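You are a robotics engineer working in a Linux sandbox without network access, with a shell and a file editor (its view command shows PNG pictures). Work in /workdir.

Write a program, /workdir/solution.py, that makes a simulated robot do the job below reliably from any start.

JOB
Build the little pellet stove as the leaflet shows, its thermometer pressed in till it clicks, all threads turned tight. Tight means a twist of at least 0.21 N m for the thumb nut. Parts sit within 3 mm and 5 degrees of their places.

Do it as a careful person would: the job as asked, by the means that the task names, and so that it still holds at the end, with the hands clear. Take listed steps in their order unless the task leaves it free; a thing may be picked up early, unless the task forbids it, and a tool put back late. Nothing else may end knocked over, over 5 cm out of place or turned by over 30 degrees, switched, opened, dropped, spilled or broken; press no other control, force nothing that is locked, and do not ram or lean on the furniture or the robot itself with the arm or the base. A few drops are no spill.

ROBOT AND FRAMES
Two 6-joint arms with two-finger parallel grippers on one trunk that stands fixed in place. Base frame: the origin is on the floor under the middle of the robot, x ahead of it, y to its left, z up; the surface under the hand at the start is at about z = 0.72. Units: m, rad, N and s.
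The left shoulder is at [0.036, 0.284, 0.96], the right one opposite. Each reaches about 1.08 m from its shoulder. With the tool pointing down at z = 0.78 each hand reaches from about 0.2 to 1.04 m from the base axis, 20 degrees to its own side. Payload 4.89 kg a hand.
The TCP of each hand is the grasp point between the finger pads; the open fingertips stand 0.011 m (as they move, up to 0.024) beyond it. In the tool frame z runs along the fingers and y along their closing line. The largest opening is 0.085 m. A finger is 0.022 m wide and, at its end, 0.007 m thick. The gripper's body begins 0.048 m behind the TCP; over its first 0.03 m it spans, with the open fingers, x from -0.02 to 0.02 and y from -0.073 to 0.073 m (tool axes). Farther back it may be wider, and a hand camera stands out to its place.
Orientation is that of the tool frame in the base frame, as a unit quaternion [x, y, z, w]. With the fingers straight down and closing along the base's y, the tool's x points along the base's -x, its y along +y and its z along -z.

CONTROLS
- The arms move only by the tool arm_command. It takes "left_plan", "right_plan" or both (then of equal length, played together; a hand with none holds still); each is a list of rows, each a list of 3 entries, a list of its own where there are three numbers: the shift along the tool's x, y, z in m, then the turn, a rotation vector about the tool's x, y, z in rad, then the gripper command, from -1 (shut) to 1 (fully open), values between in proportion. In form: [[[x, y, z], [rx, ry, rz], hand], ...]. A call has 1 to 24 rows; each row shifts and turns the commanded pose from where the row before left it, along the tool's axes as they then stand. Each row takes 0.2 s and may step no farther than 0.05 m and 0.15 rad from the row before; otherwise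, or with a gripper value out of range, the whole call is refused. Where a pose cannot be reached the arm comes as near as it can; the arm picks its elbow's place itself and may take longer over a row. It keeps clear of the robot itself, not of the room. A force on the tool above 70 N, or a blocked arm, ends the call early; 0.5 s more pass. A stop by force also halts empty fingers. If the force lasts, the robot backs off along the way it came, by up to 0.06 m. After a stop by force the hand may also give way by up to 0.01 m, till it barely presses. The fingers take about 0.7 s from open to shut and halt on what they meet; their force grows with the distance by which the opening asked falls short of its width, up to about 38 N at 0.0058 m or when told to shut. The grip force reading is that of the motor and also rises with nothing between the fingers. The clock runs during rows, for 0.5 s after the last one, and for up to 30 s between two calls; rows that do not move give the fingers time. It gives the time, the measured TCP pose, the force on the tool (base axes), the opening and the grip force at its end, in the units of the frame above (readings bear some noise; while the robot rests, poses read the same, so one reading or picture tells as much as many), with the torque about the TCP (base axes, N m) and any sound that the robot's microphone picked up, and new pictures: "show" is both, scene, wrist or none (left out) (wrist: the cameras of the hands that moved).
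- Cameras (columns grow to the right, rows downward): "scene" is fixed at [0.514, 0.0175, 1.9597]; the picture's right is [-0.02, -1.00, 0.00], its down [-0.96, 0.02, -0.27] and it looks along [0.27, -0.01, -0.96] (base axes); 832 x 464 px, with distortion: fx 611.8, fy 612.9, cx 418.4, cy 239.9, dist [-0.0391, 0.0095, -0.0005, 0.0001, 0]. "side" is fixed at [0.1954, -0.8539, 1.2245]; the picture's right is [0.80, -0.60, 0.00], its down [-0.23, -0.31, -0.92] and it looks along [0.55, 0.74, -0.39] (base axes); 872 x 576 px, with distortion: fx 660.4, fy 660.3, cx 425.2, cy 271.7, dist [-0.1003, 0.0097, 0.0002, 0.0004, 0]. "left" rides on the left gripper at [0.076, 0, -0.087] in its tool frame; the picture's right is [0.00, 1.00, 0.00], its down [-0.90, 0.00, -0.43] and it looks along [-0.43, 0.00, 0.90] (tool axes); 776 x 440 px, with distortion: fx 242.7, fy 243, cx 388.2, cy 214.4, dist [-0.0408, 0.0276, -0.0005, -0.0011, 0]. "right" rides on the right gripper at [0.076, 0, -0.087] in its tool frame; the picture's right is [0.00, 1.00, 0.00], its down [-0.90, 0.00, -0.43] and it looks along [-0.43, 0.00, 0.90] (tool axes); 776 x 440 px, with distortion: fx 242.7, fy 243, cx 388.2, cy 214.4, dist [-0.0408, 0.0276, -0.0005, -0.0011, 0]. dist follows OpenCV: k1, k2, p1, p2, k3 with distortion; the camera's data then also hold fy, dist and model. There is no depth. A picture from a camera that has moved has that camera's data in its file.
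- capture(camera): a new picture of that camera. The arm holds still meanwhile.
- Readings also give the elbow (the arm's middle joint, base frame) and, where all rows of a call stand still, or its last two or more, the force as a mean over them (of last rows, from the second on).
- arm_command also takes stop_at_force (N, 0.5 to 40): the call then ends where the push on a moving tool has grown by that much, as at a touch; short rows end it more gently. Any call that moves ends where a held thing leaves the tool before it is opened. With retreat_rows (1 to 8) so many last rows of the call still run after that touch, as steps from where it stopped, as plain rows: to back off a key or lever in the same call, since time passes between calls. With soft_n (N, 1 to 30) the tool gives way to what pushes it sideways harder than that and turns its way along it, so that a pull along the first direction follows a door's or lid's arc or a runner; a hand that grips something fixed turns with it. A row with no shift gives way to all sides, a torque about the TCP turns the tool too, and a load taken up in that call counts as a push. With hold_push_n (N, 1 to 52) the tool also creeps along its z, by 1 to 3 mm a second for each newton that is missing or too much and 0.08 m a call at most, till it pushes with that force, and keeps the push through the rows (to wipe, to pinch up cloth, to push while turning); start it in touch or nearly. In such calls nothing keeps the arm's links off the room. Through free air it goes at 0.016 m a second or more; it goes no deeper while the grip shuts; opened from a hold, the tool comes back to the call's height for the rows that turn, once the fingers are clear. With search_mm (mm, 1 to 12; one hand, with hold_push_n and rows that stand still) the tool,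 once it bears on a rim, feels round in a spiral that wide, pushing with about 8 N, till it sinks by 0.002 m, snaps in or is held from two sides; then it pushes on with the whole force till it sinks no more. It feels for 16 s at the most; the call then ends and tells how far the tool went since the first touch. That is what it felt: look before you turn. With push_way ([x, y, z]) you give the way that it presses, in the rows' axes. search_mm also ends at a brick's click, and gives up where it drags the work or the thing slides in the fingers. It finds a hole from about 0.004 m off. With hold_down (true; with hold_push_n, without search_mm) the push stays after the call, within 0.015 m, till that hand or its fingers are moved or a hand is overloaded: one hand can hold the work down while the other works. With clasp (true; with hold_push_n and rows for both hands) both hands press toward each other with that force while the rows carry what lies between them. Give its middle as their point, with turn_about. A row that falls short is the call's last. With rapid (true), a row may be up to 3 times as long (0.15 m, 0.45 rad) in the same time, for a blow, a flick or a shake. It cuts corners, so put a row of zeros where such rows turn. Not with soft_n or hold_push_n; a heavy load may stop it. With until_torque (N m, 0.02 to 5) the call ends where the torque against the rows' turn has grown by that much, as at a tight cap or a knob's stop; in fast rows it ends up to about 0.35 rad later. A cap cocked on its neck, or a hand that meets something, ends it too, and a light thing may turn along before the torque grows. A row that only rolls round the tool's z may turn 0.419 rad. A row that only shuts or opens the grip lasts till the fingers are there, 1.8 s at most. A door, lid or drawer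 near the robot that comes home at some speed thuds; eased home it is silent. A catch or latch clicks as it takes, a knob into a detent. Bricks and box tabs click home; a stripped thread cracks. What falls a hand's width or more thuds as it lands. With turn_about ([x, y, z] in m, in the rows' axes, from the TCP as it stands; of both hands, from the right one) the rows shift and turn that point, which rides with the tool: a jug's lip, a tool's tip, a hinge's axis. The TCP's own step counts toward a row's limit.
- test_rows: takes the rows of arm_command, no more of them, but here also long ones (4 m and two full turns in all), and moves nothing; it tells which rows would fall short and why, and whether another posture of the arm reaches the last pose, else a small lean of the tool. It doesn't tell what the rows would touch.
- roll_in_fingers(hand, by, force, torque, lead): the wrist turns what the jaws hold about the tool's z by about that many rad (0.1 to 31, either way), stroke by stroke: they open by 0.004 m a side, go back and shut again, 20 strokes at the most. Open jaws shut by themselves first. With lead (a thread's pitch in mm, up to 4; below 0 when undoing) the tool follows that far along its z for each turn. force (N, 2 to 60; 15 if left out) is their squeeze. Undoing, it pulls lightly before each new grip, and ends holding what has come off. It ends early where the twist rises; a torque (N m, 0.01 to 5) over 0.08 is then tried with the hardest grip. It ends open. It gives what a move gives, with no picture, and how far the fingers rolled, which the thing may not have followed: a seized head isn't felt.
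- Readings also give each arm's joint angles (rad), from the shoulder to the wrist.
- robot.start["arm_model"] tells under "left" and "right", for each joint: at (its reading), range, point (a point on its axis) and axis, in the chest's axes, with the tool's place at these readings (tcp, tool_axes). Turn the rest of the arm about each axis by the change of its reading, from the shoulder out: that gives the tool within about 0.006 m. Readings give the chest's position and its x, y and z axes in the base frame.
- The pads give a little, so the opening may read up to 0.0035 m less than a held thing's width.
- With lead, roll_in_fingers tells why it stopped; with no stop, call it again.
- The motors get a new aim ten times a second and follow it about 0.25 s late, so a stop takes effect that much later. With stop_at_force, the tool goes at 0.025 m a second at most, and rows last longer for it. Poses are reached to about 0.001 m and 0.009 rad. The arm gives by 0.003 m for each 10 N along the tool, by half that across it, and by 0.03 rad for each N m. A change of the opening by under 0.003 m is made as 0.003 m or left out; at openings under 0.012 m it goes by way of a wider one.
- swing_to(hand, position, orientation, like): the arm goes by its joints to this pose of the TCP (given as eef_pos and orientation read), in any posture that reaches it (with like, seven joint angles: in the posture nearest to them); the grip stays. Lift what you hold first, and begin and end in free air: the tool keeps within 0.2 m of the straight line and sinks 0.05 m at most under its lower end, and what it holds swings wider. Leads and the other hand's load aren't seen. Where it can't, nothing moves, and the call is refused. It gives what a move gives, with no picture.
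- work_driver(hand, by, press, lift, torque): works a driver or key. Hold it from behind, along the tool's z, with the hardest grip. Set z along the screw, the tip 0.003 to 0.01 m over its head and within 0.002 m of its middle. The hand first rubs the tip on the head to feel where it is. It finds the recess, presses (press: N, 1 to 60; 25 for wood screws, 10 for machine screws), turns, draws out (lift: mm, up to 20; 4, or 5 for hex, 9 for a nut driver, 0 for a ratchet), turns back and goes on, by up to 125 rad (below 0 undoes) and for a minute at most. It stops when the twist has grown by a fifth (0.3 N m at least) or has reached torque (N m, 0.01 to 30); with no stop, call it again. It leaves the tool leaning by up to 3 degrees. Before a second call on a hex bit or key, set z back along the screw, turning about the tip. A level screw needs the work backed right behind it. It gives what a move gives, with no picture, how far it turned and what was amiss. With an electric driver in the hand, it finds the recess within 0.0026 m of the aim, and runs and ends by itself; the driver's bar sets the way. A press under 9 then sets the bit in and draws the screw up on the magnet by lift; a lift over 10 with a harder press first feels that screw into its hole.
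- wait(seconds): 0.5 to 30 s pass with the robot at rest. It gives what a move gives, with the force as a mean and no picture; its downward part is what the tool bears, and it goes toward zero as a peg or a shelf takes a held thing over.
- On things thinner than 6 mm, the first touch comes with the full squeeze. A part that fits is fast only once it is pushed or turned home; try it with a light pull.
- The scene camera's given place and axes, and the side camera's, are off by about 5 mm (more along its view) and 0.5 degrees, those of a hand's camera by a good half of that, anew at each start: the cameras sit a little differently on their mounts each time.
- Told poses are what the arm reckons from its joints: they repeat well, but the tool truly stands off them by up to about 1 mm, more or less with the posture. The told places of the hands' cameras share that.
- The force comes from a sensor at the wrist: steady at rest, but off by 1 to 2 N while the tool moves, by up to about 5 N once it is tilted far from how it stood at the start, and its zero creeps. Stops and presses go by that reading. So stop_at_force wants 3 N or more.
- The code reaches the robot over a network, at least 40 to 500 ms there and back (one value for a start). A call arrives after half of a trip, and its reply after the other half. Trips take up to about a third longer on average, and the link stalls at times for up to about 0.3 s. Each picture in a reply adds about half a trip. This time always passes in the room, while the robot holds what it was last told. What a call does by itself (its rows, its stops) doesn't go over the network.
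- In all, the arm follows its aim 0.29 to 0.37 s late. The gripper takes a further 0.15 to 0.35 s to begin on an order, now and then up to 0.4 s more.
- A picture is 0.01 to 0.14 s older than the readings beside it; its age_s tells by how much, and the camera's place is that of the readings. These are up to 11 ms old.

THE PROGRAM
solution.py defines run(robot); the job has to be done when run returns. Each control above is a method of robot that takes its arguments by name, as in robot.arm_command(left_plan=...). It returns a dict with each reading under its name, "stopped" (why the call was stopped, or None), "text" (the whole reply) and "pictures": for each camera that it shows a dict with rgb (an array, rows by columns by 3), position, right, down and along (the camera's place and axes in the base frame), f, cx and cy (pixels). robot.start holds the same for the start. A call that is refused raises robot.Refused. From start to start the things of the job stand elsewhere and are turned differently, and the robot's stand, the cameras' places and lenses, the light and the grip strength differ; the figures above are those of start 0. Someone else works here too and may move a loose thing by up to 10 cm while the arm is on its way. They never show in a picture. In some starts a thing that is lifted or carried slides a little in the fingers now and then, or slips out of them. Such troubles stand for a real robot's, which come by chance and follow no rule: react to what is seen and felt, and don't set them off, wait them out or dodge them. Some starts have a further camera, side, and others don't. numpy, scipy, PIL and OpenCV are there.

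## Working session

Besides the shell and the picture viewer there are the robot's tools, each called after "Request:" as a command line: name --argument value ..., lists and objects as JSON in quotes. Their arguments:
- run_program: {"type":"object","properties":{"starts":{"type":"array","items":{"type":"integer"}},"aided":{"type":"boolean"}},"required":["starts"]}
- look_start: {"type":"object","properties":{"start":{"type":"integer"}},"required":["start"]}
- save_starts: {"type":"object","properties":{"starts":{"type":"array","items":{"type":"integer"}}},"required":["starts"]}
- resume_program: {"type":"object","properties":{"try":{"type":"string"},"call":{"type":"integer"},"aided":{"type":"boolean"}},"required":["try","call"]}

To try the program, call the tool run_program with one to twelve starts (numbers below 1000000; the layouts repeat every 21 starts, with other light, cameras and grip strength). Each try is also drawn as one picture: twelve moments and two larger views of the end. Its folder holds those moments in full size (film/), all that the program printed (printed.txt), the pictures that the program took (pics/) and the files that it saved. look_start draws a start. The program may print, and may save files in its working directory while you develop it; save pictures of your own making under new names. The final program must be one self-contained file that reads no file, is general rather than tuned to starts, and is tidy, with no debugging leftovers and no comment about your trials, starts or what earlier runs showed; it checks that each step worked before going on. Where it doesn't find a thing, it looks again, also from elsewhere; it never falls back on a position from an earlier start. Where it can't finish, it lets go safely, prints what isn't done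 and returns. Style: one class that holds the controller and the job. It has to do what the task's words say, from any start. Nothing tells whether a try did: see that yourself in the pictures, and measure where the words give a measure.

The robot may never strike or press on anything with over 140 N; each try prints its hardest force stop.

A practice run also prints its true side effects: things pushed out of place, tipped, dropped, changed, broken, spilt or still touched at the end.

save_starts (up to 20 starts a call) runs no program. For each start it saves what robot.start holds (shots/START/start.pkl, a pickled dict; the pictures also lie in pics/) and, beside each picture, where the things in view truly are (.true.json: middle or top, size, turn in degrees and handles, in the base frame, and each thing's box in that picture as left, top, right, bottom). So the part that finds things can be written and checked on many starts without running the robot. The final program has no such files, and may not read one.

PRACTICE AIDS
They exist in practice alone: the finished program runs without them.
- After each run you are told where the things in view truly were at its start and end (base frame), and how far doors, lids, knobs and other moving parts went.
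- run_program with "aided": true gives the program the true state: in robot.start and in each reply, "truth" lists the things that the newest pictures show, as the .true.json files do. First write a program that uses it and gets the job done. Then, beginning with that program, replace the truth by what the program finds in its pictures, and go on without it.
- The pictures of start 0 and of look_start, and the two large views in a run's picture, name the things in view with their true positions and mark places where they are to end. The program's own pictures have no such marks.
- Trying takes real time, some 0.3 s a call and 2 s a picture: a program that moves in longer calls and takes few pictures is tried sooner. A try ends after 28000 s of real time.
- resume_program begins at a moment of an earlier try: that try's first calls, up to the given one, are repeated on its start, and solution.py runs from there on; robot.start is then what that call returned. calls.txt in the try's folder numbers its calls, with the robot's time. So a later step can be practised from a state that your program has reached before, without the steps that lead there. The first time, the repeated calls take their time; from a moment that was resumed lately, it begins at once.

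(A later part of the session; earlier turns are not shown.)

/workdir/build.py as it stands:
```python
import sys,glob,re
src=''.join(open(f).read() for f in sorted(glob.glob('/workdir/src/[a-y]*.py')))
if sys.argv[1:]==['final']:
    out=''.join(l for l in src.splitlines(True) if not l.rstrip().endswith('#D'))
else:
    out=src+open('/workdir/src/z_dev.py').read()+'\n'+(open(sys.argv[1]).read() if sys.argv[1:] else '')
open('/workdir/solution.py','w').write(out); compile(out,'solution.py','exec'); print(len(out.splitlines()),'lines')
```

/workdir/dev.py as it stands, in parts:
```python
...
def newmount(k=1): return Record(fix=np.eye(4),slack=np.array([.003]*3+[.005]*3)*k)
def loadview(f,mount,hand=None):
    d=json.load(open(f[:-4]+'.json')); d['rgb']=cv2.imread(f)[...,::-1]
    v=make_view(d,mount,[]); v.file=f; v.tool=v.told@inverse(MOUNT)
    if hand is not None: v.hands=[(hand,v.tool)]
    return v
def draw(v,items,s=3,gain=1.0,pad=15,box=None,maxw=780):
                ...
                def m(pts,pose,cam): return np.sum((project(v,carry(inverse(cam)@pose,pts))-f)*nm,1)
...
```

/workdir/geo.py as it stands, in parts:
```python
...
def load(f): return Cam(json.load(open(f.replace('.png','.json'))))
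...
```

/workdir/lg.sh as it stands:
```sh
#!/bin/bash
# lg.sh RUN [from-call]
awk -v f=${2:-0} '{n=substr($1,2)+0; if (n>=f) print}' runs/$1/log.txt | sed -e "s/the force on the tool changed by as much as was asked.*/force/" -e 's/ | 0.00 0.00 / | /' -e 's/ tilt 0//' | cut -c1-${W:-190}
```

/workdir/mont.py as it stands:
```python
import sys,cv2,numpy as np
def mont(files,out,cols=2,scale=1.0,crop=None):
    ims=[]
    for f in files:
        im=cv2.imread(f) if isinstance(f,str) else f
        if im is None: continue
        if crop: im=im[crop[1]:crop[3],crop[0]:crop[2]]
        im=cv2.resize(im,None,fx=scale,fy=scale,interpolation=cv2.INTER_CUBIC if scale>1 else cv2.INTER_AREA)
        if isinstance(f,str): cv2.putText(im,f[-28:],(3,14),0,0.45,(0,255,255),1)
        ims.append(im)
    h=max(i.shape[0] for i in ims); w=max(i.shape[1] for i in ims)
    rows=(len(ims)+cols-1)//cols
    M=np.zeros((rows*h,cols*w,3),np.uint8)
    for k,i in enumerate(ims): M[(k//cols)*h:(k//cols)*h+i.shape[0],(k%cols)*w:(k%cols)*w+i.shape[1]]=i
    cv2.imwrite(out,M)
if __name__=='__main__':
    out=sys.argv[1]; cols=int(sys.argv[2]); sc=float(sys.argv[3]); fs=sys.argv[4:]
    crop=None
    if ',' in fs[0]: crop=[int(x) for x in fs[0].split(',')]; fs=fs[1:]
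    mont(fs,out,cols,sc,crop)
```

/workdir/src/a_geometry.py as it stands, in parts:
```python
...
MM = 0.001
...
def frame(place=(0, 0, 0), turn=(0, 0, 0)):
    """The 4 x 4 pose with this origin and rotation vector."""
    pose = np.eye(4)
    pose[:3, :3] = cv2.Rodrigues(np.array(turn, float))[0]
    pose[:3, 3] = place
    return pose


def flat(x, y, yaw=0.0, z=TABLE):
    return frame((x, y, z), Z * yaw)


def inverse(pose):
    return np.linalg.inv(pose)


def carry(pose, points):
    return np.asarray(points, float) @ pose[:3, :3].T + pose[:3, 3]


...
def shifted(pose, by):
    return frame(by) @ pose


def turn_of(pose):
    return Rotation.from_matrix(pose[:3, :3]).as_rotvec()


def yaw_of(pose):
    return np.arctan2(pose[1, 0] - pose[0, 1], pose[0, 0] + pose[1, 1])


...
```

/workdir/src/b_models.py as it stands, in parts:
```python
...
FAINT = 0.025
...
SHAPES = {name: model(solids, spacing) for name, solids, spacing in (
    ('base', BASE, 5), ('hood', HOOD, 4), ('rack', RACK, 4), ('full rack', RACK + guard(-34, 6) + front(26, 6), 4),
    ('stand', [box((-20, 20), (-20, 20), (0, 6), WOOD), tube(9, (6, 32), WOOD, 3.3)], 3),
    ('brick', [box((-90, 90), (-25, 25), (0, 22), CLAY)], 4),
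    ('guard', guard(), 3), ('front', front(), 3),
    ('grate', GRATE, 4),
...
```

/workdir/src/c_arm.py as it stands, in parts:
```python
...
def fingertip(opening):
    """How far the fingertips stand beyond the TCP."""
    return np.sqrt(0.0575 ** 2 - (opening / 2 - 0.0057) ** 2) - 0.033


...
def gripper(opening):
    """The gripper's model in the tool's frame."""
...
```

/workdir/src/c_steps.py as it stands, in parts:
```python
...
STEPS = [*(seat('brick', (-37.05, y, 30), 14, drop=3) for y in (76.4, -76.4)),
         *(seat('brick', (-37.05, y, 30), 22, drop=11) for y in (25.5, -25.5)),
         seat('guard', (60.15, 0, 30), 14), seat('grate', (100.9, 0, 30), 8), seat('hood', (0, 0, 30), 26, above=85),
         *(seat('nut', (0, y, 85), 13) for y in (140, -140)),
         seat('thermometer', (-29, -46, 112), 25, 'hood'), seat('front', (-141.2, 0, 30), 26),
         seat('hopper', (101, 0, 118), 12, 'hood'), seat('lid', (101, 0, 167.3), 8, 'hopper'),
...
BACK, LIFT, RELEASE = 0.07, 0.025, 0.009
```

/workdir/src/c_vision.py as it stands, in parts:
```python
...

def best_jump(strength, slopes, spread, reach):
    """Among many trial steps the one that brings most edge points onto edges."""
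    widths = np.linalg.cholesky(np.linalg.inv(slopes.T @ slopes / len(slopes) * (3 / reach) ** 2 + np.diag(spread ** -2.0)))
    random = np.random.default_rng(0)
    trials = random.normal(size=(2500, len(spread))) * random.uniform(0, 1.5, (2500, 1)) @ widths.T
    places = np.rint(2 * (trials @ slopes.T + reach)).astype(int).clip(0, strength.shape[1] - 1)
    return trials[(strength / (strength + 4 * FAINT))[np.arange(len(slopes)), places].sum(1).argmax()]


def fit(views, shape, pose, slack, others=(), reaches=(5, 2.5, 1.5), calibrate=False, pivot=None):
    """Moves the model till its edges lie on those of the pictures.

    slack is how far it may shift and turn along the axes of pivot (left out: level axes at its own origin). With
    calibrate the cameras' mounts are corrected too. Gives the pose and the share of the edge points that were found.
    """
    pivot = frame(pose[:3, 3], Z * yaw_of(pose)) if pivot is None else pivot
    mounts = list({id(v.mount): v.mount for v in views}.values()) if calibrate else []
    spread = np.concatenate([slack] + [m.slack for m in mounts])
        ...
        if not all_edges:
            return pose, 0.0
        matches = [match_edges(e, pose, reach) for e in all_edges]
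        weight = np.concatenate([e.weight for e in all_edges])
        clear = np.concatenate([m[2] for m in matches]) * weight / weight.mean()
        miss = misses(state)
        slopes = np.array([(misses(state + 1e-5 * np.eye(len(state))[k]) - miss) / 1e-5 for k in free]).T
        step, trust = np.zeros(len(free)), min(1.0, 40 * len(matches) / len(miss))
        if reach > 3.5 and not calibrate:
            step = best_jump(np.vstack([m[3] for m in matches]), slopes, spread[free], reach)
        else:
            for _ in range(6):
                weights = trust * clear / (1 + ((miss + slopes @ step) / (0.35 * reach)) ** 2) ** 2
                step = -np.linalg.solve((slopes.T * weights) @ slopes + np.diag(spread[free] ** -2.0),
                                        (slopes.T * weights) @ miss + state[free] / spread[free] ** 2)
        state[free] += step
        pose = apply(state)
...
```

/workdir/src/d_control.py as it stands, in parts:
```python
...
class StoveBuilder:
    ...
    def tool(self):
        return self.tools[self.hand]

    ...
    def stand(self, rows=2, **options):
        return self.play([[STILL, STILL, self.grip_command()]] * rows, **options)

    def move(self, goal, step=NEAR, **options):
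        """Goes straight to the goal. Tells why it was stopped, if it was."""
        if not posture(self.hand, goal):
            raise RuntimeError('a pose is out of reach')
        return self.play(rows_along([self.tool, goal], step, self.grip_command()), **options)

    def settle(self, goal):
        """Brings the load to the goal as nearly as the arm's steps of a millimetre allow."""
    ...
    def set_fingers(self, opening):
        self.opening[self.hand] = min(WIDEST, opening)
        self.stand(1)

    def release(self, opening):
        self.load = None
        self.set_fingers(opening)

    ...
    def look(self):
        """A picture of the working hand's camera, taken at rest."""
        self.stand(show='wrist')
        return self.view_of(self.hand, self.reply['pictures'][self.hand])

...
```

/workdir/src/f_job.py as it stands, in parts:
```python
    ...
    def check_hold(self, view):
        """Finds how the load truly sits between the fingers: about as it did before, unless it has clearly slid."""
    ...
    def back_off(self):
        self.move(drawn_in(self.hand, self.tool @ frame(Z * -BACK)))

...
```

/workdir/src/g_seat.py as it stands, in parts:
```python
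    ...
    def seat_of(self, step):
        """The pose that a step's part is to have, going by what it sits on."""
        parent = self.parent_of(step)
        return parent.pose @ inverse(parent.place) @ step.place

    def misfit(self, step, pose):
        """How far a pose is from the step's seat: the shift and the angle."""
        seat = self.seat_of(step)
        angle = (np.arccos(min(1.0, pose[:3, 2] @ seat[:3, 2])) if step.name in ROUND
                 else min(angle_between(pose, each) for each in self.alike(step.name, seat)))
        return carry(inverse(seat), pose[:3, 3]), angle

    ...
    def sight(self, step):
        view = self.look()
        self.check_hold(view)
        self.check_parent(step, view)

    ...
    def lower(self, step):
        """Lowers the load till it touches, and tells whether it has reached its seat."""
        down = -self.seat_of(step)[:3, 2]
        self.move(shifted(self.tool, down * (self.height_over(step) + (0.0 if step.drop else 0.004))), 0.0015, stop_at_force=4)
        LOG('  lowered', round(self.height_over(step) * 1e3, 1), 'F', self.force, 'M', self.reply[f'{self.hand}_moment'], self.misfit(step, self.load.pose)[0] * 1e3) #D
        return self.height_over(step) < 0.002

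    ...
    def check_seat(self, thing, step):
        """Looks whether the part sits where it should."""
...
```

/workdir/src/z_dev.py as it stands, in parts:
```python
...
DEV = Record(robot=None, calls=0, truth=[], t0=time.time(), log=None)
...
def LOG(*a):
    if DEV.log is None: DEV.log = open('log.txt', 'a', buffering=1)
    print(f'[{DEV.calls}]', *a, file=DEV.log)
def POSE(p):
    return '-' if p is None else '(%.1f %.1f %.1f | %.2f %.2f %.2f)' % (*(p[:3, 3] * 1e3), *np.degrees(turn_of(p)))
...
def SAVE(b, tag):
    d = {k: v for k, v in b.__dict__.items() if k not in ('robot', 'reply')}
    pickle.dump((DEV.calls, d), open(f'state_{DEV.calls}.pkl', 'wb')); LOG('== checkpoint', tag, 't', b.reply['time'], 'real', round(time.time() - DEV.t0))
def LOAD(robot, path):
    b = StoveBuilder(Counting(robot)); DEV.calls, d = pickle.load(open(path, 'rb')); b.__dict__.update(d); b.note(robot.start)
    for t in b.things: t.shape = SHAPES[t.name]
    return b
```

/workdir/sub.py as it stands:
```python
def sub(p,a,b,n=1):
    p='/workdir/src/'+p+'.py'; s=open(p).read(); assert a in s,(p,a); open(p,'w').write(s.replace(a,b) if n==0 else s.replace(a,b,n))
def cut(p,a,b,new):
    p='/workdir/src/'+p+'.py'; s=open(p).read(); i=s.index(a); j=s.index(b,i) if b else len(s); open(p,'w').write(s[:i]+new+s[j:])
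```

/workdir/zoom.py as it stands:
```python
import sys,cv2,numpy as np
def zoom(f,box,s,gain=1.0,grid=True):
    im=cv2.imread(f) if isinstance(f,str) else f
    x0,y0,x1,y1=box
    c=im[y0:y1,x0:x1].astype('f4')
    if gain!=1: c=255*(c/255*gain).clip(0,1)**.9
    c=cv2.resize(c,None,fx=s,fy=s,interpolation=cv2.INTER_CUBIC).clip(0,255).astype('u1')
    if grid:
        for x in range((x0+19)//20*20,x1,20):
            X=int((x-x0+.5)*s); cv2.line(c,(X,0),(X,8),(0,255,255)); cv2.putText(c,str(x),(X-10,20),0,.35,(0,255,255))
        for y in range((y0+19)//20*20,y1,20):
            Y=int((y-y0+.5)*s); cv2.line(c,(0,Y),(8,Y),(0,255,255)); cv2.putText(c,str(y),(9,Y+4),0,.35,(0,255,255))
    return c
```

```bash
cd /workdir && W=200 ./lg.sh 020_start38 | grep -v "miss (" 
```

```text
[205] take thermometer left lean 7 open 0.064
[207]   find thermometer 0.76 of [0.76] (529.2 511.7 720.0 | -0.00 -0.00 -137.54) err [ 0.2 -0.3  0.6] yaw 134.0
[207] take thermometer left lean 7 open 0.064
[209]   find thermometer 0.76 of [0.76] (529.4 511.4 720.0 | -0.00 -0.00 -137.54) err [ 0.4 -0.6  0.6] yaw 134.0
[212]   last look 0.62 (-0.7 -0.4 0.0 | -4.00) tool (-0.9 -0.2 -0.1 | -0.30 -0.04 0.08)
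[213]   width 0.0339
[214] == checkpoint held t 703.9 real 20
[217]   hold 0.89 (0.1 0.2 0.1 | 0.00 0.01 0.00) 0.90 (0.3 0.2 0.0 | 0.00 0.96 0.00) F [ 0. -1.  1.]
[217]   parent hood 0.84 (-0.3 0.1 -0.0 | 0.10)
[219]   hold 0.90 (0.1 -0.0 0.0 | 0.00 -0.00 -0.00) 0.88 (0.1 0.0 0.1 | 0.00 -0.25 0.00) F [ 0.4 -1.5  1. ]
[219]   parent hood 0.8 (-0.0 -0.0 0.0 | 0.04)
[221]    * arm_command {'stop_at_force': 4} stopped in row 12 (left hand): force
[221]   lowered 17.6 F [ 1.5 -1.6  0.7] M [0.19, 0.06, 0.0] [ 0.49   0.109 17.565]
[222]   hold 0.88 (0.2 0.2 0.2 | 0.00) 0.89 (0.1 0.3 0.3 | 0.00 -0.03 0.00) F [ 1.1 -1.3  0.3]
[222]   before release [ 0.45  -0.233 17.375] 0.2
[222] == checkpoint on t 721.1 real 45
[223] 5 17.4 [ 0.3 -0.6  4.1] [0.18, 0.15, 0.0] ['time: 723.0']
[224] 5 17.4 [ 0.4 -0.6  4.1] [0.16, 0.15, -0.01] ['time: 724.7']
[225] 10 17.2 [-1.2  2.1  8.6] [0.28, 0.13, 0.0] ['time: 726.5']
[226] 10 17.2 [-1.8  2.  10.2] [0.33, 0.12, 0.01] ['time: 728.2']
[227] 15 16.5 [-2.3  2.9 13.5] [0.25, 0.16, 0.0] ['time: 730.0']
[228] 15 10.2 [-2.1  3.3 10.1] [0.22, 0.22, -0.02] ['time: 731.7']
[229] 20 9.5 [-4.3  3.8 19.5] [0.26, 0.2, 0.0] ['time: 733.4']
[230] 20 9.5 [-4.2  3.7 19.3] [0.24, 0.2, -0.01] ['time: 735.2']
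[231]   hold 0.76 (0.3 -0.3 0.1 | -0.00 -0.01 -0.00) 0.90 (0.6 -0.3 -0.8 | -0.00 -2.02 -0.00) F [-4.   3.7 19.5]
[234]   parent hood 0.85 (-0.0 0.2 0.0 | 0.00)
[234]   seat thermometer 0.86 0.72 [ 1.345 -0.21  11.785] 2.3 err [0.2 0.  1.7] tilt 3 yaw -88.0
[234] == checkpoint free t 741.6 real 77
[237]    * arm_command {'stop_at_force': 4} stopped in row 18 (left hand): force
[237] nominal 0.8935279957279195
[237] 0 0.9049 [ 0.7 -1.6  1.6] [0.26, 0.13, -0.01] ['time: 749.3', "stopped in row 18 (left hand): force
[238] 10 0.9048 [-1.2 -0.2 10.1] [0.28, 0.17, 0.0] ['time: 751.6']
[239] 20 0.9046 [-3.3  2.7 20. ] [0.42, 0.28, 0.01] ['time: 754.0']
[240] 30 0.9036 [-7.6  4.4 29.3] [0.49, 0.45, 0.0] ['time: 756.3']
[241] 40 0.8959 [-13.1  10.2  39.1] [0.71, 0.63, -0.02] ['time: 758.7', 'heard: snap']
[242] 50 0.8956 [-17.6  12.7  47.5] [0.9, 0.78, -0.02] ['time: 761.0']
[245]   parent hood 0.84 (0.0 -0.1 -0.0 | -0.00)
[245]   seat thermometer 0.88 0.67 [ 2.162 -1.21   6.675] 0.0 err [ 1.6 -1.4  4.6] tilt 1 yaw -88.0
[245] == checkpoint pressed t 766.0 real 111
[245] take chimney left lean 0 open 0.076
[247]   find chimney 0.77 of [0.77] (434.0 326.5 720.0 | -0.54) err [1.  0.5 0. ] yaw -80.0
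[250]   last look 0.71 (0.2 -0.2 0.0 | 0.00) tool (-0.0 0.0 -0.6 | 0.34 -0.35 0.03)
[251]   width 0.0451
[252] == checkpoint held t 782.5 real 125
[254]   hold 0.76 (-0.1 0.1 -0.1 | 0.00 0.01 -0.00) 0.78 (0.1 0.2 -0.4 | 0.00 0.01 -0.00) F [ 0.2 -1.1 -0.7]
[254]   parent hood 0.7 (0.2 -0.1 0.0 | 0.01)
[257]    * arm_command {'stop_at_force': 4} stopped in row 8 (left hand): force
[257]   lowered 13.8 F [ 1.  -0.5  1.9] M [0.08, 0.01, 0.01] [ 1.103 -0.091 13.847]
[257] == checkpoint on t 793.4 real 139
[258] 5 13.7 [ 0.9 -0.3  5.3] [0.11, 0.02, 0.01] ['time: 795.7']
[259] 5 13.8 [ 3.1 -0.4  3.7] [0.09, -0.06, 0.0] ['time: 798.0']
[260] 10 13.6 [ 0.8 -0.4  8. ] [0.16, 0.12, 0.01] ['time: 800.4']
[261] 10 13.6 [ 3.1 -0.4  7.7] [0.14, 0.08, 0.02] ['time: 802.7']
[262] 15 10.6 [ 2.6 -1.6 13.1] [0.11, 0.01, -0.03] ['time: 805.1']
[263] 15 9.6 [ 0.9 -0.7 13.8] [0.24, -0.2, -0.02] ['time: 807.4']
[264] 20 8.1 [ 1.1 -2.6 18.3] [0.3, -0.09, -0.01] ['time: 809.8']
[265] 25 1.6 [ 2.5 -0.6 19.9] [0.31, 0.16, -0.03] ['time: 812.1']
[266]   hold 0.75 (0.0 0.1 0.1 | 0.00 -0.01 -0.00) 0.75 (0.9 0.1 -0.6 | 0.00 0.80 -0.00) F [ 0.3 -0.9 19.3]
[269]   parent hood 0.78 (0.4 -0.2 0.0 | -0.03)
[269]   seat chimney 0.9 0.17 [1.621 0.058 1.118] 0.5 err [ 1.3 -0.2 -0.5] yaw -94.0
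[269] == checkpoint free t 819.0 real 181
[269] take cowl left lean 22 open 0.084
[271]   find cowl 0.36 of [0.36] (632.9 617.5 720.0 | -0.54) err [-0.  -1.5  0.5] yaw -41.0
[271]   find cowl 0.40 of [0.4  0.13 0.21] (632.3 618.1 720.0 | -0.54) err [-0.7 -0.9  0.5] yaw -41.0
[271] take cowl left lean 22 open 0.084
[273]   find cowl 0.47 of [0.47] (632.5 617.9 720.0 | -0.54) err [-0.5 -1.1  0.5] yaw -41.0
[276]   last look 0.39 (0.2 -0.6 0.0 | 0.00) tool (0.3 0.4 0.1 | 0.24 -0.08 0.16)
[277]   width 0.054
[278] == checkpoint held t 841.5 real 201
[280]   hold 0.35 (-0.3 -0.0 -0.0 | -0.00 0.02 0.00) 0.41 (-1.0 0.1 1.0 | -0.00 0.10 0.00) F [-0.1 -1.3  0.3]
[280]   parent chimney 0.82 (-1.0 0.6 -0.1 | 0.00)
[284]    * arm_command {'stop_at_force': 4} stopped in row 15 (left hand): force
[284]   lowered 1.5 F [-1.2 -0.7  1.3] M [0.03, 0.03, 0.01] [-0.62  -0.251  1.531]
[284] == checkpoint on t 856.4 real 218
[285] 5 1.6 [-2.4 -0.5  3.8] [0.01, 0.11, 0.01] ['time: 858.7']
[286] 10 1.7 [-3.1 -0.4  9.2] [-0.03, 0.19, -0.01] ['time: 861.0']
[287] 15 1.2 [-1.6  0.3 14.5] [-0.1, 0.13, -0.02] ['time: 863.4']
[288]   hold 0.34 (-0.1 0.0 0.0 | 0.00 0.01 -0.00) 0.41 (-0.8 0.1 0.4 | -0.00 2.16 0.00) F [-1.6  0.3 14.7]
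[291]   parent chimney 0.27 (0.3 0.1 0.0 | -0.00)
[291]   seat cowl 0.69 0.86 [ 3.569 -1.463 -0.165] 2.1 err [ 1.  -0.6 -1.3] tilt 2 yaw -130.0
[291] == checkpoint free t 870.2 real 246
```

```bash
cd /workdir && cat > tmp/z2.py <<'E'
def tell(b,f,st):
    LOG(f, b.misfit(st,b.load.pose)[0]*1e3 if b.load else '', POSE(inverse(b.t0)@b.tool), b.force, b.reply[b.hand+'_moment'], [l[:90] for l in b.reply['text'].splitlines() if not l.startswith(('left','right','chest'))])
def truth(b):
    LOG('TRUTH',[(t['name'],t['centre'],t['tilt']) for t in DEV.truth if t['name'] in ('chimney pipe','stove hood','rain cowl')])
def run(robot):
    b = LOAD(robot, '/workdir/runs/020_start38/state_257.pkl')
    st = STEPS[13]; b.t0=b.tool; p0=b.load.pose
    for kw in (dict(hold_push_n=12,soft_n=2),dict(hold_push_n=25,search_mm=3),dict(hold_push_n=20,soft_n=1)):
        LOG(kw)
        for k in range(1 if 'search_mm' in kw else 3):
            try: b.stand(10,**kw); tell(b,k,st)
            except robot.Refused as e: LOG(e)
        b.check_hold(b.look()); truth(b)
        if kw['hold_push_n']==20: break
        b.move(shifted(b.tool,Z*0.022),0.002); tell(b,'out',st); b.sight(st)
        b.settle(shifted(b.seat_of(st),Z*.018)@frame(turn=Z*yaw_of(inverse(b.seat_of(st))@p0))); b.lower(st); b.t0=b.tool
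    thing=b.load
    b.release(b.held_width+RELEASE); b.back_off(); b.check_seat(thing,st); truth(b); SAVE(b,'free')
    b.set_fingers(0.036)
    t=b.tool.copy(); t[:3,3]=carry(b.seat_of(st),Z*(0.1+fingertip(0.036)))
    b.move(shifted(t,Z*0.03)); b.move(shifted(t,Z*-0.002),0.0015,stop_at_force=4); b.t0=t; tell(b,0,st)
    for f in (10,20,30,40):
        b.stand(8,hold_push_n=f,soft_n=2); tell(b,f,st)
    b.back_off(); b.set_fingers(0.06); b.check_seat(thing,st); truth(b)
    SAVE(b,'pressed')
E
python3 build.py tmp/z2.py
```

```text
1518 lines
```

Request:
resume_program --try "020_start38" --call 257 --aided true

```text
start 38: the program ran to its end; ended at 868 s after 34 calls; force stops 0; side effects: none; picture: runs/021_start38/film.png
truly, at the start (base frame, m): fire brick middle [0.696, -0.161, 0.731], turned -94.0 degrees; fire brick middle [0.452, -0.279, 0.731], turned 26.0 degrees; fire brick middle [0.681, -0.274, 0.731], turned -94.0 degrees; fire brick middle [0.678, -0.372, 0.731], turned -90.0 degrees; flame guard middle [0.834, -0.202, 0.752], turned -96.0 degrees; stove front middle [0.886, -0.208, 0.775], turned -96.0 degrees; fire grate middle [0.636, -0.46, 0.738], turned 161.0 degrees; stove hood middle [0.934, 0.449, 0.786], turned 73.0 degrees; chimney pipe middle [0.433, 0.326, 0.77], turned -80.0 degrees; rain cowl middle [0.633, 0.619, 0.742], turned -41.0 degrees; pellet hopper middle [0.405, 0.225, 0.748], turned -67.0 degrees; hopper lid middle [0.542, 0.394, 0.734], turned -158.0 degrees; thumb nut middle [0.557, 0.211, 0.727], turned 2.0 degrees; thumb nut middle [0.725, 0.574, 0.727], turned -80.0 degrees; stove thermometer middle [0.529, 0.512, 0.738], turned 134.0 degrees; thermometer block middle [0.607,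 0.25, 0.736], turned -90.0 degrees
truly, at the end (base frame, m): fire brick middle [0.698, 0.105, 0.761], turned -90.0 degrees; fire brick middle [0.698, 0.003, 0.761], turned 90.0 degrees; fire brick middle [0.698, 0.055, 0.761], turned -90.0 degrees; fire brick middle [0.698, 0.157, 0.761], turned -90.0 degrees; flame guard middle [0.794, 0.08, 0.776], turned 90.0 degrees; stove front middle [0.886, -0.208, 0.775], turned -96.0 degrees; fire grate middle [0.837, 0.081, 0.768], turned -90.0 degrees; stove hood middle [0.739, 0.081, 0.816], turned -90.0 degrees; chimney pipe middle [0.658, 0.086, 0.907], turned -97.0 degrees; rain cowl middle [0.633, 0.619, 0.742], turned -41.0 degrees; pellet hopper middle [0.405, 0.225, 0.748], turned -67.0 degrees; hopper lid middle [0.542, 0.394, 0.734], turned -158.0 degrees; thumb nut middle [0.735, 0.22, 0.812], turned -7.0 degrees; thumb nut middle [0.725, 0.574, 0.727], turned -80.0 degrees; stove thermometer middle [0.707, 0.035, 0.853], turned -86.0 degrees; stove base middle [0.733, 0.08, 0.769], turned -90.0 degrees
```

```bash
cd /workdir && W=220 ./lg.sh 021_start38 | grep -v "miss (" 
```

```text
[257] {'hold_push_n': 12, 'soft_n': 2}
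[258] 0 [ 2.091 -0.518 10.848] (-0.5 -0.1 2.6 | 0.08 -0.24 -0.11) [ 2.3 -0.1  9.3] [0.11, 0.19, -0.04] ['time: 796.5']
[259] 1 [ 2.09  -0.618 10.548] (-0.6 -0.1 2.9 | 0.08 -0.24 -0.11) [ 1.9 -0.2 10.2] [0.16, 0.16, -0.03] ['time: 799.3']
[260] 2 [ 2.09  -0.618 10.448] (-0.6 -0.1 3.0 | 0.08 -0.24 -0.11) [ 1.3  0.2 12.2] [0.14, 0.15, -0.03] ['time: 802.0']
[261]   hold 0.76 (0.2 0.0 0.1 | -0.00 -0.08 -0.00) 0.78 (1.4 -0.0 -0.9 | -0.00 0.56 0.00) F [ 1.6  0.  12.3]
[261] TRUTH [('stove hood', [0.739, 0.081, 0.816], 0), ('chimney pipe', [0.645, 0.081, 0.911], 0), ('rain cowl', [0.633, 0.619, 0.742], 0)]
[262] out [ 0.617 -0.614 26.04 ] (0.4 -0.6 -12.7 | 0.11 -0.02 -0.11) [-0.7 -0.7 -0.7] [0.12, -0.09, -0.02] ['time: 806.8']
[263]   hold 0.66 (0.0 0.1 0.1 | 0.00 -0.05 0.00) 0.82 (0.7 -0.0 -0.3 | -0.01 -0.57 -0.00) F [-0.2 -1.  -0.7]
[263]   parent hood 0.7 (0.0 -0.2 0.0 | 0.01)
[266]    * arm_command {'stop_at_force': 4} stopped in row 7 (left hand): force
[266]   lowered 13.7 F [ 0.7 -0.8  2.4] M [0.14, 0.01, 0.01] [ 0.178 -0.13  13.677]
[266] {'hold_push_n': 25, 'search_mm': 3}
[267]    * arm_command {'hold_push_n': 25, 'search_mm': 3} stopped in row 10 (left hand): it sank and bears again, or is held from two sides; the commanded pose is now the measured one ["left joints allow a turn about th
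[267] 0 [ 0.526  0.167 -0.407] (-1.4 1.4 14.1 | 0.66 0.61 -0.69) [ 1.3 -1.4  2.9] [0.26, 0.19, -0.01] ['time: 820.7', 'the left tool went since the first touch: [0.0013, 0.0012, -0.0141]', 'stopped in row 10 (left hand):
[268]   hold 0.68 (-0.1 -0.1 -0.1 | -0.00 -0.04 -0.00) 0.85 (-0.9 -0.1 0.5 | -0.00 -1.84 -0.00) F [ 1.4 -1.5  0. ]
[268] TRUTH [('stove hood', [0.739, 0.081, 0.816], 0), ('chimney pipe', [0.645, 0.081, 0.9], 0), ('rain cowl', [0.633, 0.619, 0.742], 0)]
[269] out [ 4.526 -1.1   20.537] (-2.0 1.4 -7.4 | 0.68 0.72 -0.69) [ 0.4 -0.9  0.4] [0.15, 0.06, -0.01] ['time: 825.4']
[270]   hold 0.75 (-0.1 0.2 -0.0 | 0.01 0.00 0.00) 0.80 (0.9 0.2 -0.8 | -0.01 1.41 -0.00) F [ 0.6 -0.8  0. ]
[270]   parent hood 0.72 (0.1 0.0 0.0 | -0.01)
[274]    * arm_command {'stop_at_force': 4} stopped in row 7 (left hand): force
[274]   lowered 14.7 F [ 0.  -0.9  1.5] M [0.13, 0.02, -0.01] [-0.474  0.172 14.71 ]
[274] {'hold_push_n': 20, 'soft_n': 1}
[275] 0 [ 1.119 -0.405 13.643] (-3.7 1.1 0.9 | 0.73 1.17 0.13) [ 4.7 -1.  18.4] [0.03, 0.09, 0.02] ['time: 835.1']
[276] 1 [ 2.093 -0.597 13.146] (-4.7 1.3 1.4 | 0.84 1.16 0.24) [ 3.8  0.1 19. ] [0.06, 0.23, -0.01] ['time: 837.8']
[277] 2 [ 3.344 -0.676 12.552] (-5.9 2.0 1.9 | 1.07 1.13 0.13) [ 3.4 -1.6 18.2] [-0.01, 0.22, 0.0] ['time: 840.5']
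[278]   hold 0.45 (-0.1 0.1 -0.2 | 0.00 -0.00 0.00) 0.70 (0.5 -0.0 -1.1 | 0.01 4.91 0.00) F [ 4.3 -1.9 18.3]
[278] TRUTH [('stove hood', [0.739, 0.081, 0.816], 0), ('chimney pipe', [0.645, 0.081, 0.914], 6), ('rain cowl', [0.633, 0.619, 0.742], 0)]
[281]   parent hood 0.81 (-0.2 -0.2 0.0 | -0.02)
[281]   seat chimney 0.16 0.2 [-1.05   1.539 16.998] 9.6 err [-4.2  0.8  6.7] tilt 16 yaw -97.0
[281] TRUTH [('stove hood', [0.739, 0.081, 0.816], 0), ('chimney pipe', [0.656, 0.081, 0.91], 16), ('rain cowl', [0.633, 0.619, 0.742], 0)]
[281] == checkpoint free t 847.5 real 209
[284]    * arm_command {'stop_at_force': 4} stopped in row 17 (left hand): force
[284] 0  (0.6 -0.9 -11.6 | -0.11 0.01 -0.00) [0.8 0.  1.7] [0.07, 0.01, -0.01] ['time: 854.8', 'stopped in row 17 (left hand): force
[285] 10  (-0.0 0.5 -10.5 | -0.77 -0.59 -0.14) [-0.1  1.6 10.1] [0.27, -0.04, 0.02] ['time: 857.1']
[286] 20  (1.8 3.8 -6.9 | -3.41 -1.52 -0.80) [-0.5  4.  16.7] [0.4, -0.23, 0.03] ['time: 859.5']
[287] 30  (1.6 11.6 -1.5 | -8.23 -2.15 -1.05) [ 2.8  6.9 26.2] [0.59, -0.17, 0.0] ['time: 861.8']
[288] 40  (1.9 13.6 0.3 | -10.11 -4.68 -0.16) [-0.8 -3.7 40.1] [0.29, -0.26, -0.18] ['time: 864.1']
[289]    * arm_command {} stopped in row 5 (left hand): the held thing left the tool; the commanded pose is now the measured one ["left joints allow a turn about the tool's z of: [3.142, -2.793]", 'stopped in row 5 (left
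[291]   parent hood 0.74 (0.0 -0.0 0.0 | 0.00)
[291]   seat chimney 0.28 0.36 [ 0.282  2.637 19.676] 4.4 err [-10.   -1.   12.9] tilt 19 yaw -97.0
[291] TRUTH [('stove hood', [0.739, 0.081, 0.816], 0), ('chimney pipe', [0.658, 0.086, 0.907], 19), ('rain cowl', [0.633, 0.619, 0.742], 0)]
[291] == checkpoint pressed t 867.9 real 232
```

```bash
cd /workdir && W=150 ./lg.sh 017_start59 | awk '{n=substr($1,2)+0; if (n>=9 && n<52) print}' | grep -v "miss (" | head -32; echo; W=150 ./lg.sh 017_start2 | grep -E "calibr|work place|drag|find base|park|SETB|seat|parent|take" | head -40
```

```text
[9]   find hood 0.65 of [0.65 0.64 0.45 0.45 0.45] (938.6 445.2 720.0 | 163.21) err [ 0.3 -1.8 -0.3] yaw 73.0
[9]   find full rack 0.58 of [0.58 0.44 0.58 0.41 0.41] (868.0 -207.2 720.0 | -5.61) 
[9]   find brick 0.80 of [0.8  0.61 0.64] (678.9 -373.0 720.0 | -0.05) err [ 1.9 -1.   0. ] yaw -90.0
[9]   find brick 0.85 of [0.61 0.64 0.85] (454.2 -280.5 720.0 | -64.45) err [ 2.2 -0.5  0. ] yaw 26.0
[9]   find brick 0.64 of [0.61 0.64 0.64] (682.4 -275.4 720.0 | -3.64) err [ 1.4 -0.4  0. ] yaw -94.0
[9]   find brick 0.61 of [0.61 0.61 0.61] (697.1 -162.3 720.0 | -3.88) err [ 1.1 -1.3  0. ] yaw -94.0
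[9]   find grate 0.53 of [0.53 0.22 0.53] (636.8 -461.0 720.0 | 70.87) err [ 1.8 -1.   0. ] yaw 161.0
[9]   find hopper 0.57 of [0.57 0.23 0.3 ] (406.7 224.2 720.0 | 0.02) err [ 1.7 -0.8  0.5] yaw -67.0
[9]   find nut 0.66 of [0.66 0.55 0.27] (727.1 570.2 720.0 | 0.02) err [ 1.1 -3.8  0.5] yaw -80.0
[9]   find nut 0.55 of [0.55 0.27 0.22] (558.9 208.2 720.0 | 0.02) err [ 1.9 -2.8  0.5] yaw 2.0
[9]   find stand 0.66 of [0.66 0.29 0.24] (608.8 247.5 720.0 | -0.16) 
[9]   find lid 0.71 of [0.71 0.24 0.25] (543.9 390.8 720.0 | 0.02) err [ 1.9 -3.2 -0.5] yaw -158.0
[9]   find thermometer 0.80 of [0.8  0.51 0.44] (530.8 507.8 720.0 | 0.02) err [ 1.8 -3.2  0.3] yaw 134.0
[9]   find cowl 0.61 of [0.61 0.25 0.18] (635.3 614.8 720.0 | 0.02) err [ 2.3 -4.2  0.5] yaw -41.0
[9]   find chimney 0.53 of [0.53 0.38 0.23] (435.8 323.7 720.0 | 0.02) err [ 2.8 -2.3  0. ] yaw -80.0
[9] == checkpoint survey t 28.4 real 68
[9] work place 0.0 (736.4 78.0 720.0 | 0.03) []
[9] == checkpoint near t 28.4 real 70
[17] calibrated left 4 0.73 (-0.1 -0.6 -4.2 | -0.23 0.07 0.11) (734.9 79.3 720.0 | 0.42)
[26] calibrated right 4 0.73 (0.1 -1.4 3.4 | -0.16 0.07 0.05) (736.2 79.4 720.0 | -0.05)
[26] == checkpoint calibrated t 102.8 real 118
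[26] take brick right lean 0 open 0.08
[28]   find brick 0.92 of [0.92] (678.8 -372.8 720.0 | -0.10) err [ 1.8 -0.8  0. ] yaw -90.0
[31]   last look 0.68 (0.3 -0.1 0.0 | 0.12) tool (-0.2 -0.5 0.4 | 0.11 -0.00 0.02)
[32]   width 0.05
[35]   hold 0.95 (-0.1 -1.0 1.1 | 0.02 0.02 0.16) F [ 0.3  0.1 -3.8]
[35]   parent base 0.69 (0.1 -0.0 0.0 | 0.02)
[37]   hold 0.96 (0.4 -0.1 -0.1 | -0.01 0.02 0.09) F [ 0.   0.3 -3.1]
[37]   parent base 0.66 (-0.0 0.1 0.2 | -0.03)
[39]    * arm_command {'stop_at_force': 4} stopped in row 7 (right hand): force
[39]   lowered 8.6 F [ 0.1  0.2 -4. ] M [0.0, 0.08, 0.02] [ 0.323 -0.312 11.587]
[40]   searched -4.1 F [ 3.2 -0.3  3.7] [ -1.101 -16.434  -1.108] chest axes: [[1.0, 0.0, 0.0], [0.0, 1.0, 0.0], [0.0, 0.0, 1.0]]

[3]   find base 0.52 of [0.52 0.52 0.52 0.28 0.29] (836.9 83.5 720.0 | -0.18) 
[5]   find base 0.54 of [0.54] (827.9 78.6 720.0 | 0.11) 
[7] work place 0.24 (729.3 42.5 720.0 | 0.11) ['brick', 'brick']
[7] take brick right lean 0 open 0.08
[13] park brick (710.5 -189.1 720.0 | 11.59)
[21] take brick left lean 0 open 0.068
[24] take brick left lean 0 open 0.06
[30] park brick (499.7 50.3 720.0 | 90.49)
[38] take base left lean 0 open 0.034
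[40]   find base 0.60 of [0.6] (832.5 86.8 720.0 | 0.05) 
[45]   dragged [16.4  5.8 -0.5] None
[49]   find base 0.53 of [0.53] (725.5 56.0 720.0 | 1.92) 
[57] calibrated left 4 0.4 (-1.2 2.6 0.7 | 0.07 0.57 0.50) (728.1 57.6 720.0 | 1.49)
[66] calibrated right 4 0.4 (1.2 -2.6 0.9 | -0.42 -0.53 -0.19) (730.1 56.5 720.0 | 1.65)
[66] == checkpoint calibrated t 190.2 real 193
[66] take brick right lean 0 open 0.08
[75]   parent base 0.4 (-1.7 -2.8 0.4 | -0.03)
[77]   parent base 0.51 (1.7 -0.4 0.3 | -0.12)
[84]   parent base 0.45 (2.3 0.8 0.1 | -0.37)
[84]   seat brick 0.99 0.87 [-3.523 -2.596  3.437] 0.5 err [-3.5  2.3  4.2] yaw -89.0
[84] take brick right lean 0 open 0.08
[90] take brick right lean 0 open 0.08
[92] take brick right lean 0 open 0.08
[99] SETBACK the brick slipped out of the fingers
[100] take brick left lean 0 open 0.08
[110]   parent base 0.31 (-0.9 -0.2 0.0 | -0.10)
[112]   parent base 0.39 (0.6 -0.4 0.1 | 0.45)
[119]   parent base 0.46 (-1.1 1.0 -0.3 | 0.19)
[119]   seat brick 1.0 0.82 [-3.209  2.723  2.223] 1.7 err [-5.  -1.1  2.8] yaw 93.0
[121] SETBACK the brick is out of reach
[122] SETBACK the brick is out of reach
[123] SETBACK the brick is out of reach
[124] SETBACK the brick is out of reach
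[125] SETBACK the brick is out of reach
```

```bash
cd /workdir && P=runs/017_start2/pics; ls $P/*.png | sed 's#.*/##' | awk -F_ '$1>55 && $1<105' | tr '\n' ' '; cat > tmp/g4.py <<'E'
from dev import *
R='runs/017_start2/'
d=pickle.load(open(R+'state_66.pkl','rb'))[1]
fs=[f for f in sorted(glob.glob(R+'pics/*_left.png')+glob.glob(R+'pics/*_right.png')) if 55<int(f.split('/')[-1][:3])<92]
ims=[]
for f in fs[2:8]:
    v=loadview(f,d['mounts']['left' if 'left' in f else 'right'],gripper(.085))
    ims.append(draw(v,[(SHAPES['base'],d['base'].pose)],s=2,gain=1.5,maxw=600))
mont(ims,'tmp/m.png',3)
E
./py tmp/g4.py
```

```text
059_left.png 067_left.png 069_left.png 072_left.png 074_left.png 077_left.png 081_right.png 083_right.png 086_right.png 088_right.png 091_right.png 094_right.png 099_right.png 101_right.png 
```

View /workdir/tmp/m.png

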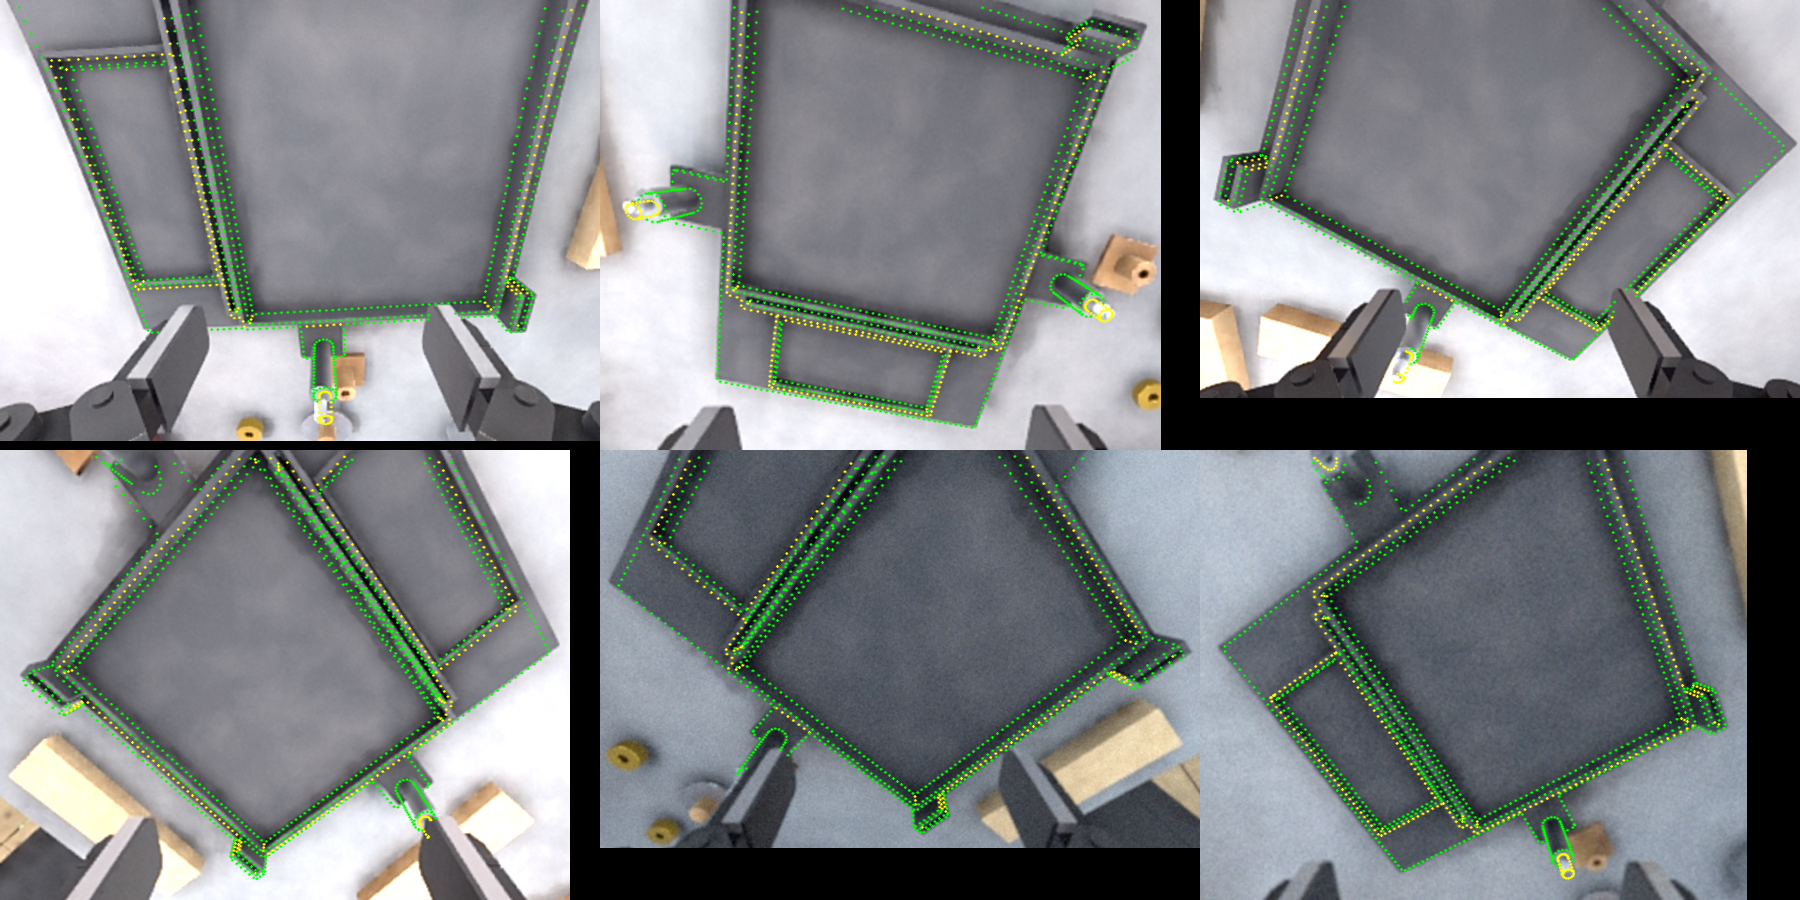

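```bash
cd /workdir && cat > tmp/g4.py <<'E'
from dev import *
R='runs/017_start2/'
d=pickle.load(open(R+'state_66.pkl','rb'))[1]
for hand,ns in (('left',(69,72,74,77)),('right',(81,83,86,88))):
  for dx,dy in ((0,0),(4,0),(-4,0),(0,4),(0,-4),(4,4),(4,-4)):
    m=newmount(); vs=[loadview(R+f'pics/{n:03d}_{hand}.png',m,gripper(.085)) for n in ns]
    t=time.time()
    p,s=fit(vs,SHAPES['base'],flat(.7255+dx*MM,.056+dy*MM,np.radians(1.9)),(.01,.01,0,0,0,.05),(),(9,7,5,4,3,2,1.5,1.5),calibrate=True)
    print(hand,dx,dy,round(s,2),p[:2,3],np.degrees(yaw_of(p)).round(2),m.fix[:3,3]*1e3,np.degrees(turn_of(m.fix)),round(time.time()-t,1))
  m=newmount()
  for n in ns:
    v=loadview(R+f'pics/{n:03d}_{hand}.png',m,gripper(.085))
    p,s=fit([v],SHAPES['base'],flat(.7255,.056,np.radians(1.9)),(.01,.01,.005,.03,.03,.05),(),(10,5,2.5,1.5))
    print('  single',n,round(s,2),p[:3,3],np.degrees(turn_of(p)).round(2))
E
./py tmp/g4.py; ./lg.sh 017_start2 | sed -n '/take base/,/calibrated left/p'; cat runs/017_start2/pics/088_right.true.json 2>/dev/null | head -c 600
```

```text
left 0 0 0.43 [0.7277 0.0582] 1.9 [2.2232 1.855  0.1609] [-0.0308  0.1199  0.0444] 1.3
left 4 0 0.47 [0.7306 0.0562] 1.85 [0.5576 2.9145 1.8279] [-0.1893  0.0596  0.0273] 1.1
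left -4 0 0.36 [0.7266 0.0572] 2.06 [1.4383 1.8512 0.3216] [-0.1618  0.0614  0.0195] 1.1
left 0 4 0.34 [0.7267 0.0591] 2.08 [0.9419 0.5514 1.3834] [-0.04    0.0609  0.0251] 1.0
left 0 -4 0.41 [0.7277 0.0535] 1.83 [-0.3109  0.3684  3.502 ] [-0.1228  0.0216  0.0089] 1.1
left 4 4 0.47 [0.7306 0.0562] 1.85 [0.5496 2.899  1.8042] [-0.1915  0.0601  0.0273] 1.1
left 4 -4 0.47 [0.7306 0.0561] 1.86 [0.5534 2.8992 1.8147] [-0.1918  0.0591  0.0275] 1.1
  single 69 0.58 [0.7342 0.0499 0.7219] [ 0.57 -0.36  2.26]
  single 72 0.73 [0.7251 0.053  0.7229] [-0.12  0.18  1.84]
  single 74 0.8 [0.7263 0.0607 0.7232] [0.33 0.13 1.92]
  single 77 0.47 [0.7285 0.0595 0.7154] [-0.25 -0.93  2.45]
right 0 0 0.39 [0.7287 0.0565] 1.53 [-0.636  -0.1511  1.1493] [-0.0221 -0.1048 -0.0273] 1.1
right 4 0 0.44 [0.7309 0.0563] 1.64 [-1.6036 -0.982   2.2864] [ 0.0108 -0.0496 -0.016 ] 1.2
right -4 0 0.32 [0.7248 0.0562] 1.66 [-0.6177 -0.0815  0.8162] [-0.051  -0.0351 -0.0088] 1.3
right 0 4 0.4 [0.7286 0.0573] 1.53 [-1.3683 -0.0098 -0.8325] [ 0.0325 -0.1054 -0.0321] 1.2
right 0 -4 0.39 [0.7291 0.0545] 1.8 [-1.8614  0.5348  0.474 ] [-0.0387 -0.0839 -0.0302] 1.1
right 4 4 0.65 [0.7316 0.0569] 1.63 [-1.873  -0.5446  4.8852] [-0.1009 -0.0927 -0.0462] 1.0
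right 4 -4 0.68 [0.7316 0.0567] 1.67 [-2.0572 -0.4207  5.0613] [-0.0884 -0.0727 -0.0419] 0.9
  single 81 0.42 [0.7251 0.0559 0.7198] [ 0.24 -1.13  1.1 ]
  single 83 0.68 [0.7285 0.0558 0.7244] [0.07 0.17 1.64]
  single 86 0.71 [0.73   0.0593 0.7247] [0.31 0.07 1.68]
  single 88 0.41 [0.7294 0.0548 0.7168] [-0.1  -0.7   2.02]
[38] take base left lean 0 open 0.034
[40]   find base 0.60 of [0.6] (832.5 86.8 720.0 | 0.05) 
[43]   last look 0.32 (-0.1 -2.8 0.0 | -0.04) tool (0.7 0.0 -0.1 | -0.24 0.08 0.22)
[44]   width 0.004
[45]   dragged [16.4  5.8 -0.5] None
[49]   find base 0.53 of [0.53] (725.5 56.0 720.0 | 1.92) 
[49] == checkpoint near t 141.7 real 157
[57] calibrated left 4 0.4 (-1.2 2.6 0.7 | 0.07 0.57 0.50) (728.1 57.6 720.0 | 1.49)
```

```bash
cd /workdir && ./py - <<'E'
from sub import *
cut('c_vision','def best_jump','def fit(','''def best_jump(strength, slopes, spread, reach):
    """The step that brings most edge points onto edges, found by breeding ever finer trial steps from the best ones."""
    widths = np.linalg.cholesky(np.linalg.inv(slopes.T @ slopes / len(slopes) * (3 / reach) ** 2 + np.diag(spread ** -2.0)))
    random = np.random.default_rng(0)
    few = random.permutation(len(slopes))[:400]
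    merit, slopes = (strength / (strength + 4 * FAINT))[few], slopes[few]
    trials = np.zeros((1, len(spread)))
    for count, scale, keep in ((2000, 1.5, 40), (1000, 0.6, 25), (700, 0.35, 12), (400, 0.2, 1)):
        changes = random.normal(size=(count, len(spread))) * random.uniform(0, scale, (count, 1)) @ widths.T
        trials = np.vstack([trials, np.resize(trials, changes.shape) + changes])
        places = np.rint(2 * (trials @ slopes.T + reach)).astype(int).clip(0, merit.shape[1] - 1)
        scores = merit[np.arange(len(few)), places].mean(1) - 0.003 * np.sum((trials / spread) ** 2, 1)
        trials = trials[np.argsort(-scores)[:keep]]
    return trials[0]


''')
sub('c_vision',"if reach > 3.5 and not calibrate:","if reach > 3.5:")
E
sed -i 's/(9,7,5,4,3,2,1.5,1.5)/(14,10,6,3,2,1.5,1.5)/; s/((0,0),(4,0),(-4,0),(0,4),(0,-4),(4,4),(4,-4))/((0,0),(8,0),(-4,0),(0,6),(0,-6),(-4,6))/' tmp/g4.py; ./py tmp/g4.py
```

```text
left 0 0 0.74 [0.7316 0.0567] 1.91 [1.9213 3.3461 5.2386] [-0.3093  0.026   0.0036] 0.8
left 8 0 0.74 [0.7316 0.0567] 1.91 [1.9178 3.3515 5.2407] [-0.3087  0.0266  0.0039] 0.7
left -4 0 0.74 [0.7316 0.0567] 1.91 [1.9208 3.3441 5.2371] [-0.3096  0.0259  0.0036] 0.7
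left 0 6 0.74 [0.7316 0.0567] 1.91 [1.9204 3.346  5.2385] [-0.3091  0.0265  0.0033] 0.7
left 0 -6 0.74 [0.7316 0.0567] 1.91 [1.919  3.348  5.2378] [-0.3095  0.0258  0.0045] 0.7
left -4 6 0.74 [0.7316 0.0567] 1.91 [1.9193 3.3445 5.2366] [-0.3095  0.0267  0.0034] 0.7
  single 69 0.76 [0.7335 0.05   0.7232] [-0.19 -0.04  1.88]
  single 72 0.73 [0.7251 0.053  0.7229] [-0.12  0.19  1.85]
  single 74 0.8 [0.7263 0.0607 0.7232] [0.32 0.13 1.92]
  single 77 0.69 [0.7342 0.0634 0.723 ] [ 0.21 -0.14  1.93]
right 0 0 0.68 [0.7316 0.0567] 1.67 [-2.0443 -0.4253  5.0704] [-0.0885 -0.0748 -0.0429] 0.8
right 8 0 0.68 [0.7316 0.0567] 1.67 [-2.0532 -0.4282  5.0656] [-0.0898 -0.0725 -0.0427] 0.8
right -4 0 0.68 [0.7316 0.0567] 1.67 [-2.0448 -0.418   5.0658] [-0.0866 -0.0748 -0.0431] 0.7
right 0 6 0.68 [0.7316 0.0567] 1.67 [-2.0531 -0.4258  5.0701] [-0.0894 -0.0726 -0.0428] 0.7
right 0 -6 0.68 [0.7316 0.0567] 1.67 [-2.0504 -0.4209  5.0624] [-0.0876 -0.074  -0.0424] 0.8
right -4 6 0.68 [0.7316 0.0567] 1.67 [-2.057  -0.4248  5.0713] [-0.0889 -0.0725 -0.043 ] 0.7
  single 81 0.44 [0.7252 0.056  0.7194] [ 0.35 -1.03  1.2 ]
  single 83 0.68 [0.7284 0.0558 0.7244] [0.09 0.16 1.64]
  single 86 0.71 [0.73   0.0593 0.7247] [0.3  0.08 1.69]
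  single 88 0.66 [0.7336 0.0594 0.7245] [ 0.22 -0.24  1.64]
```

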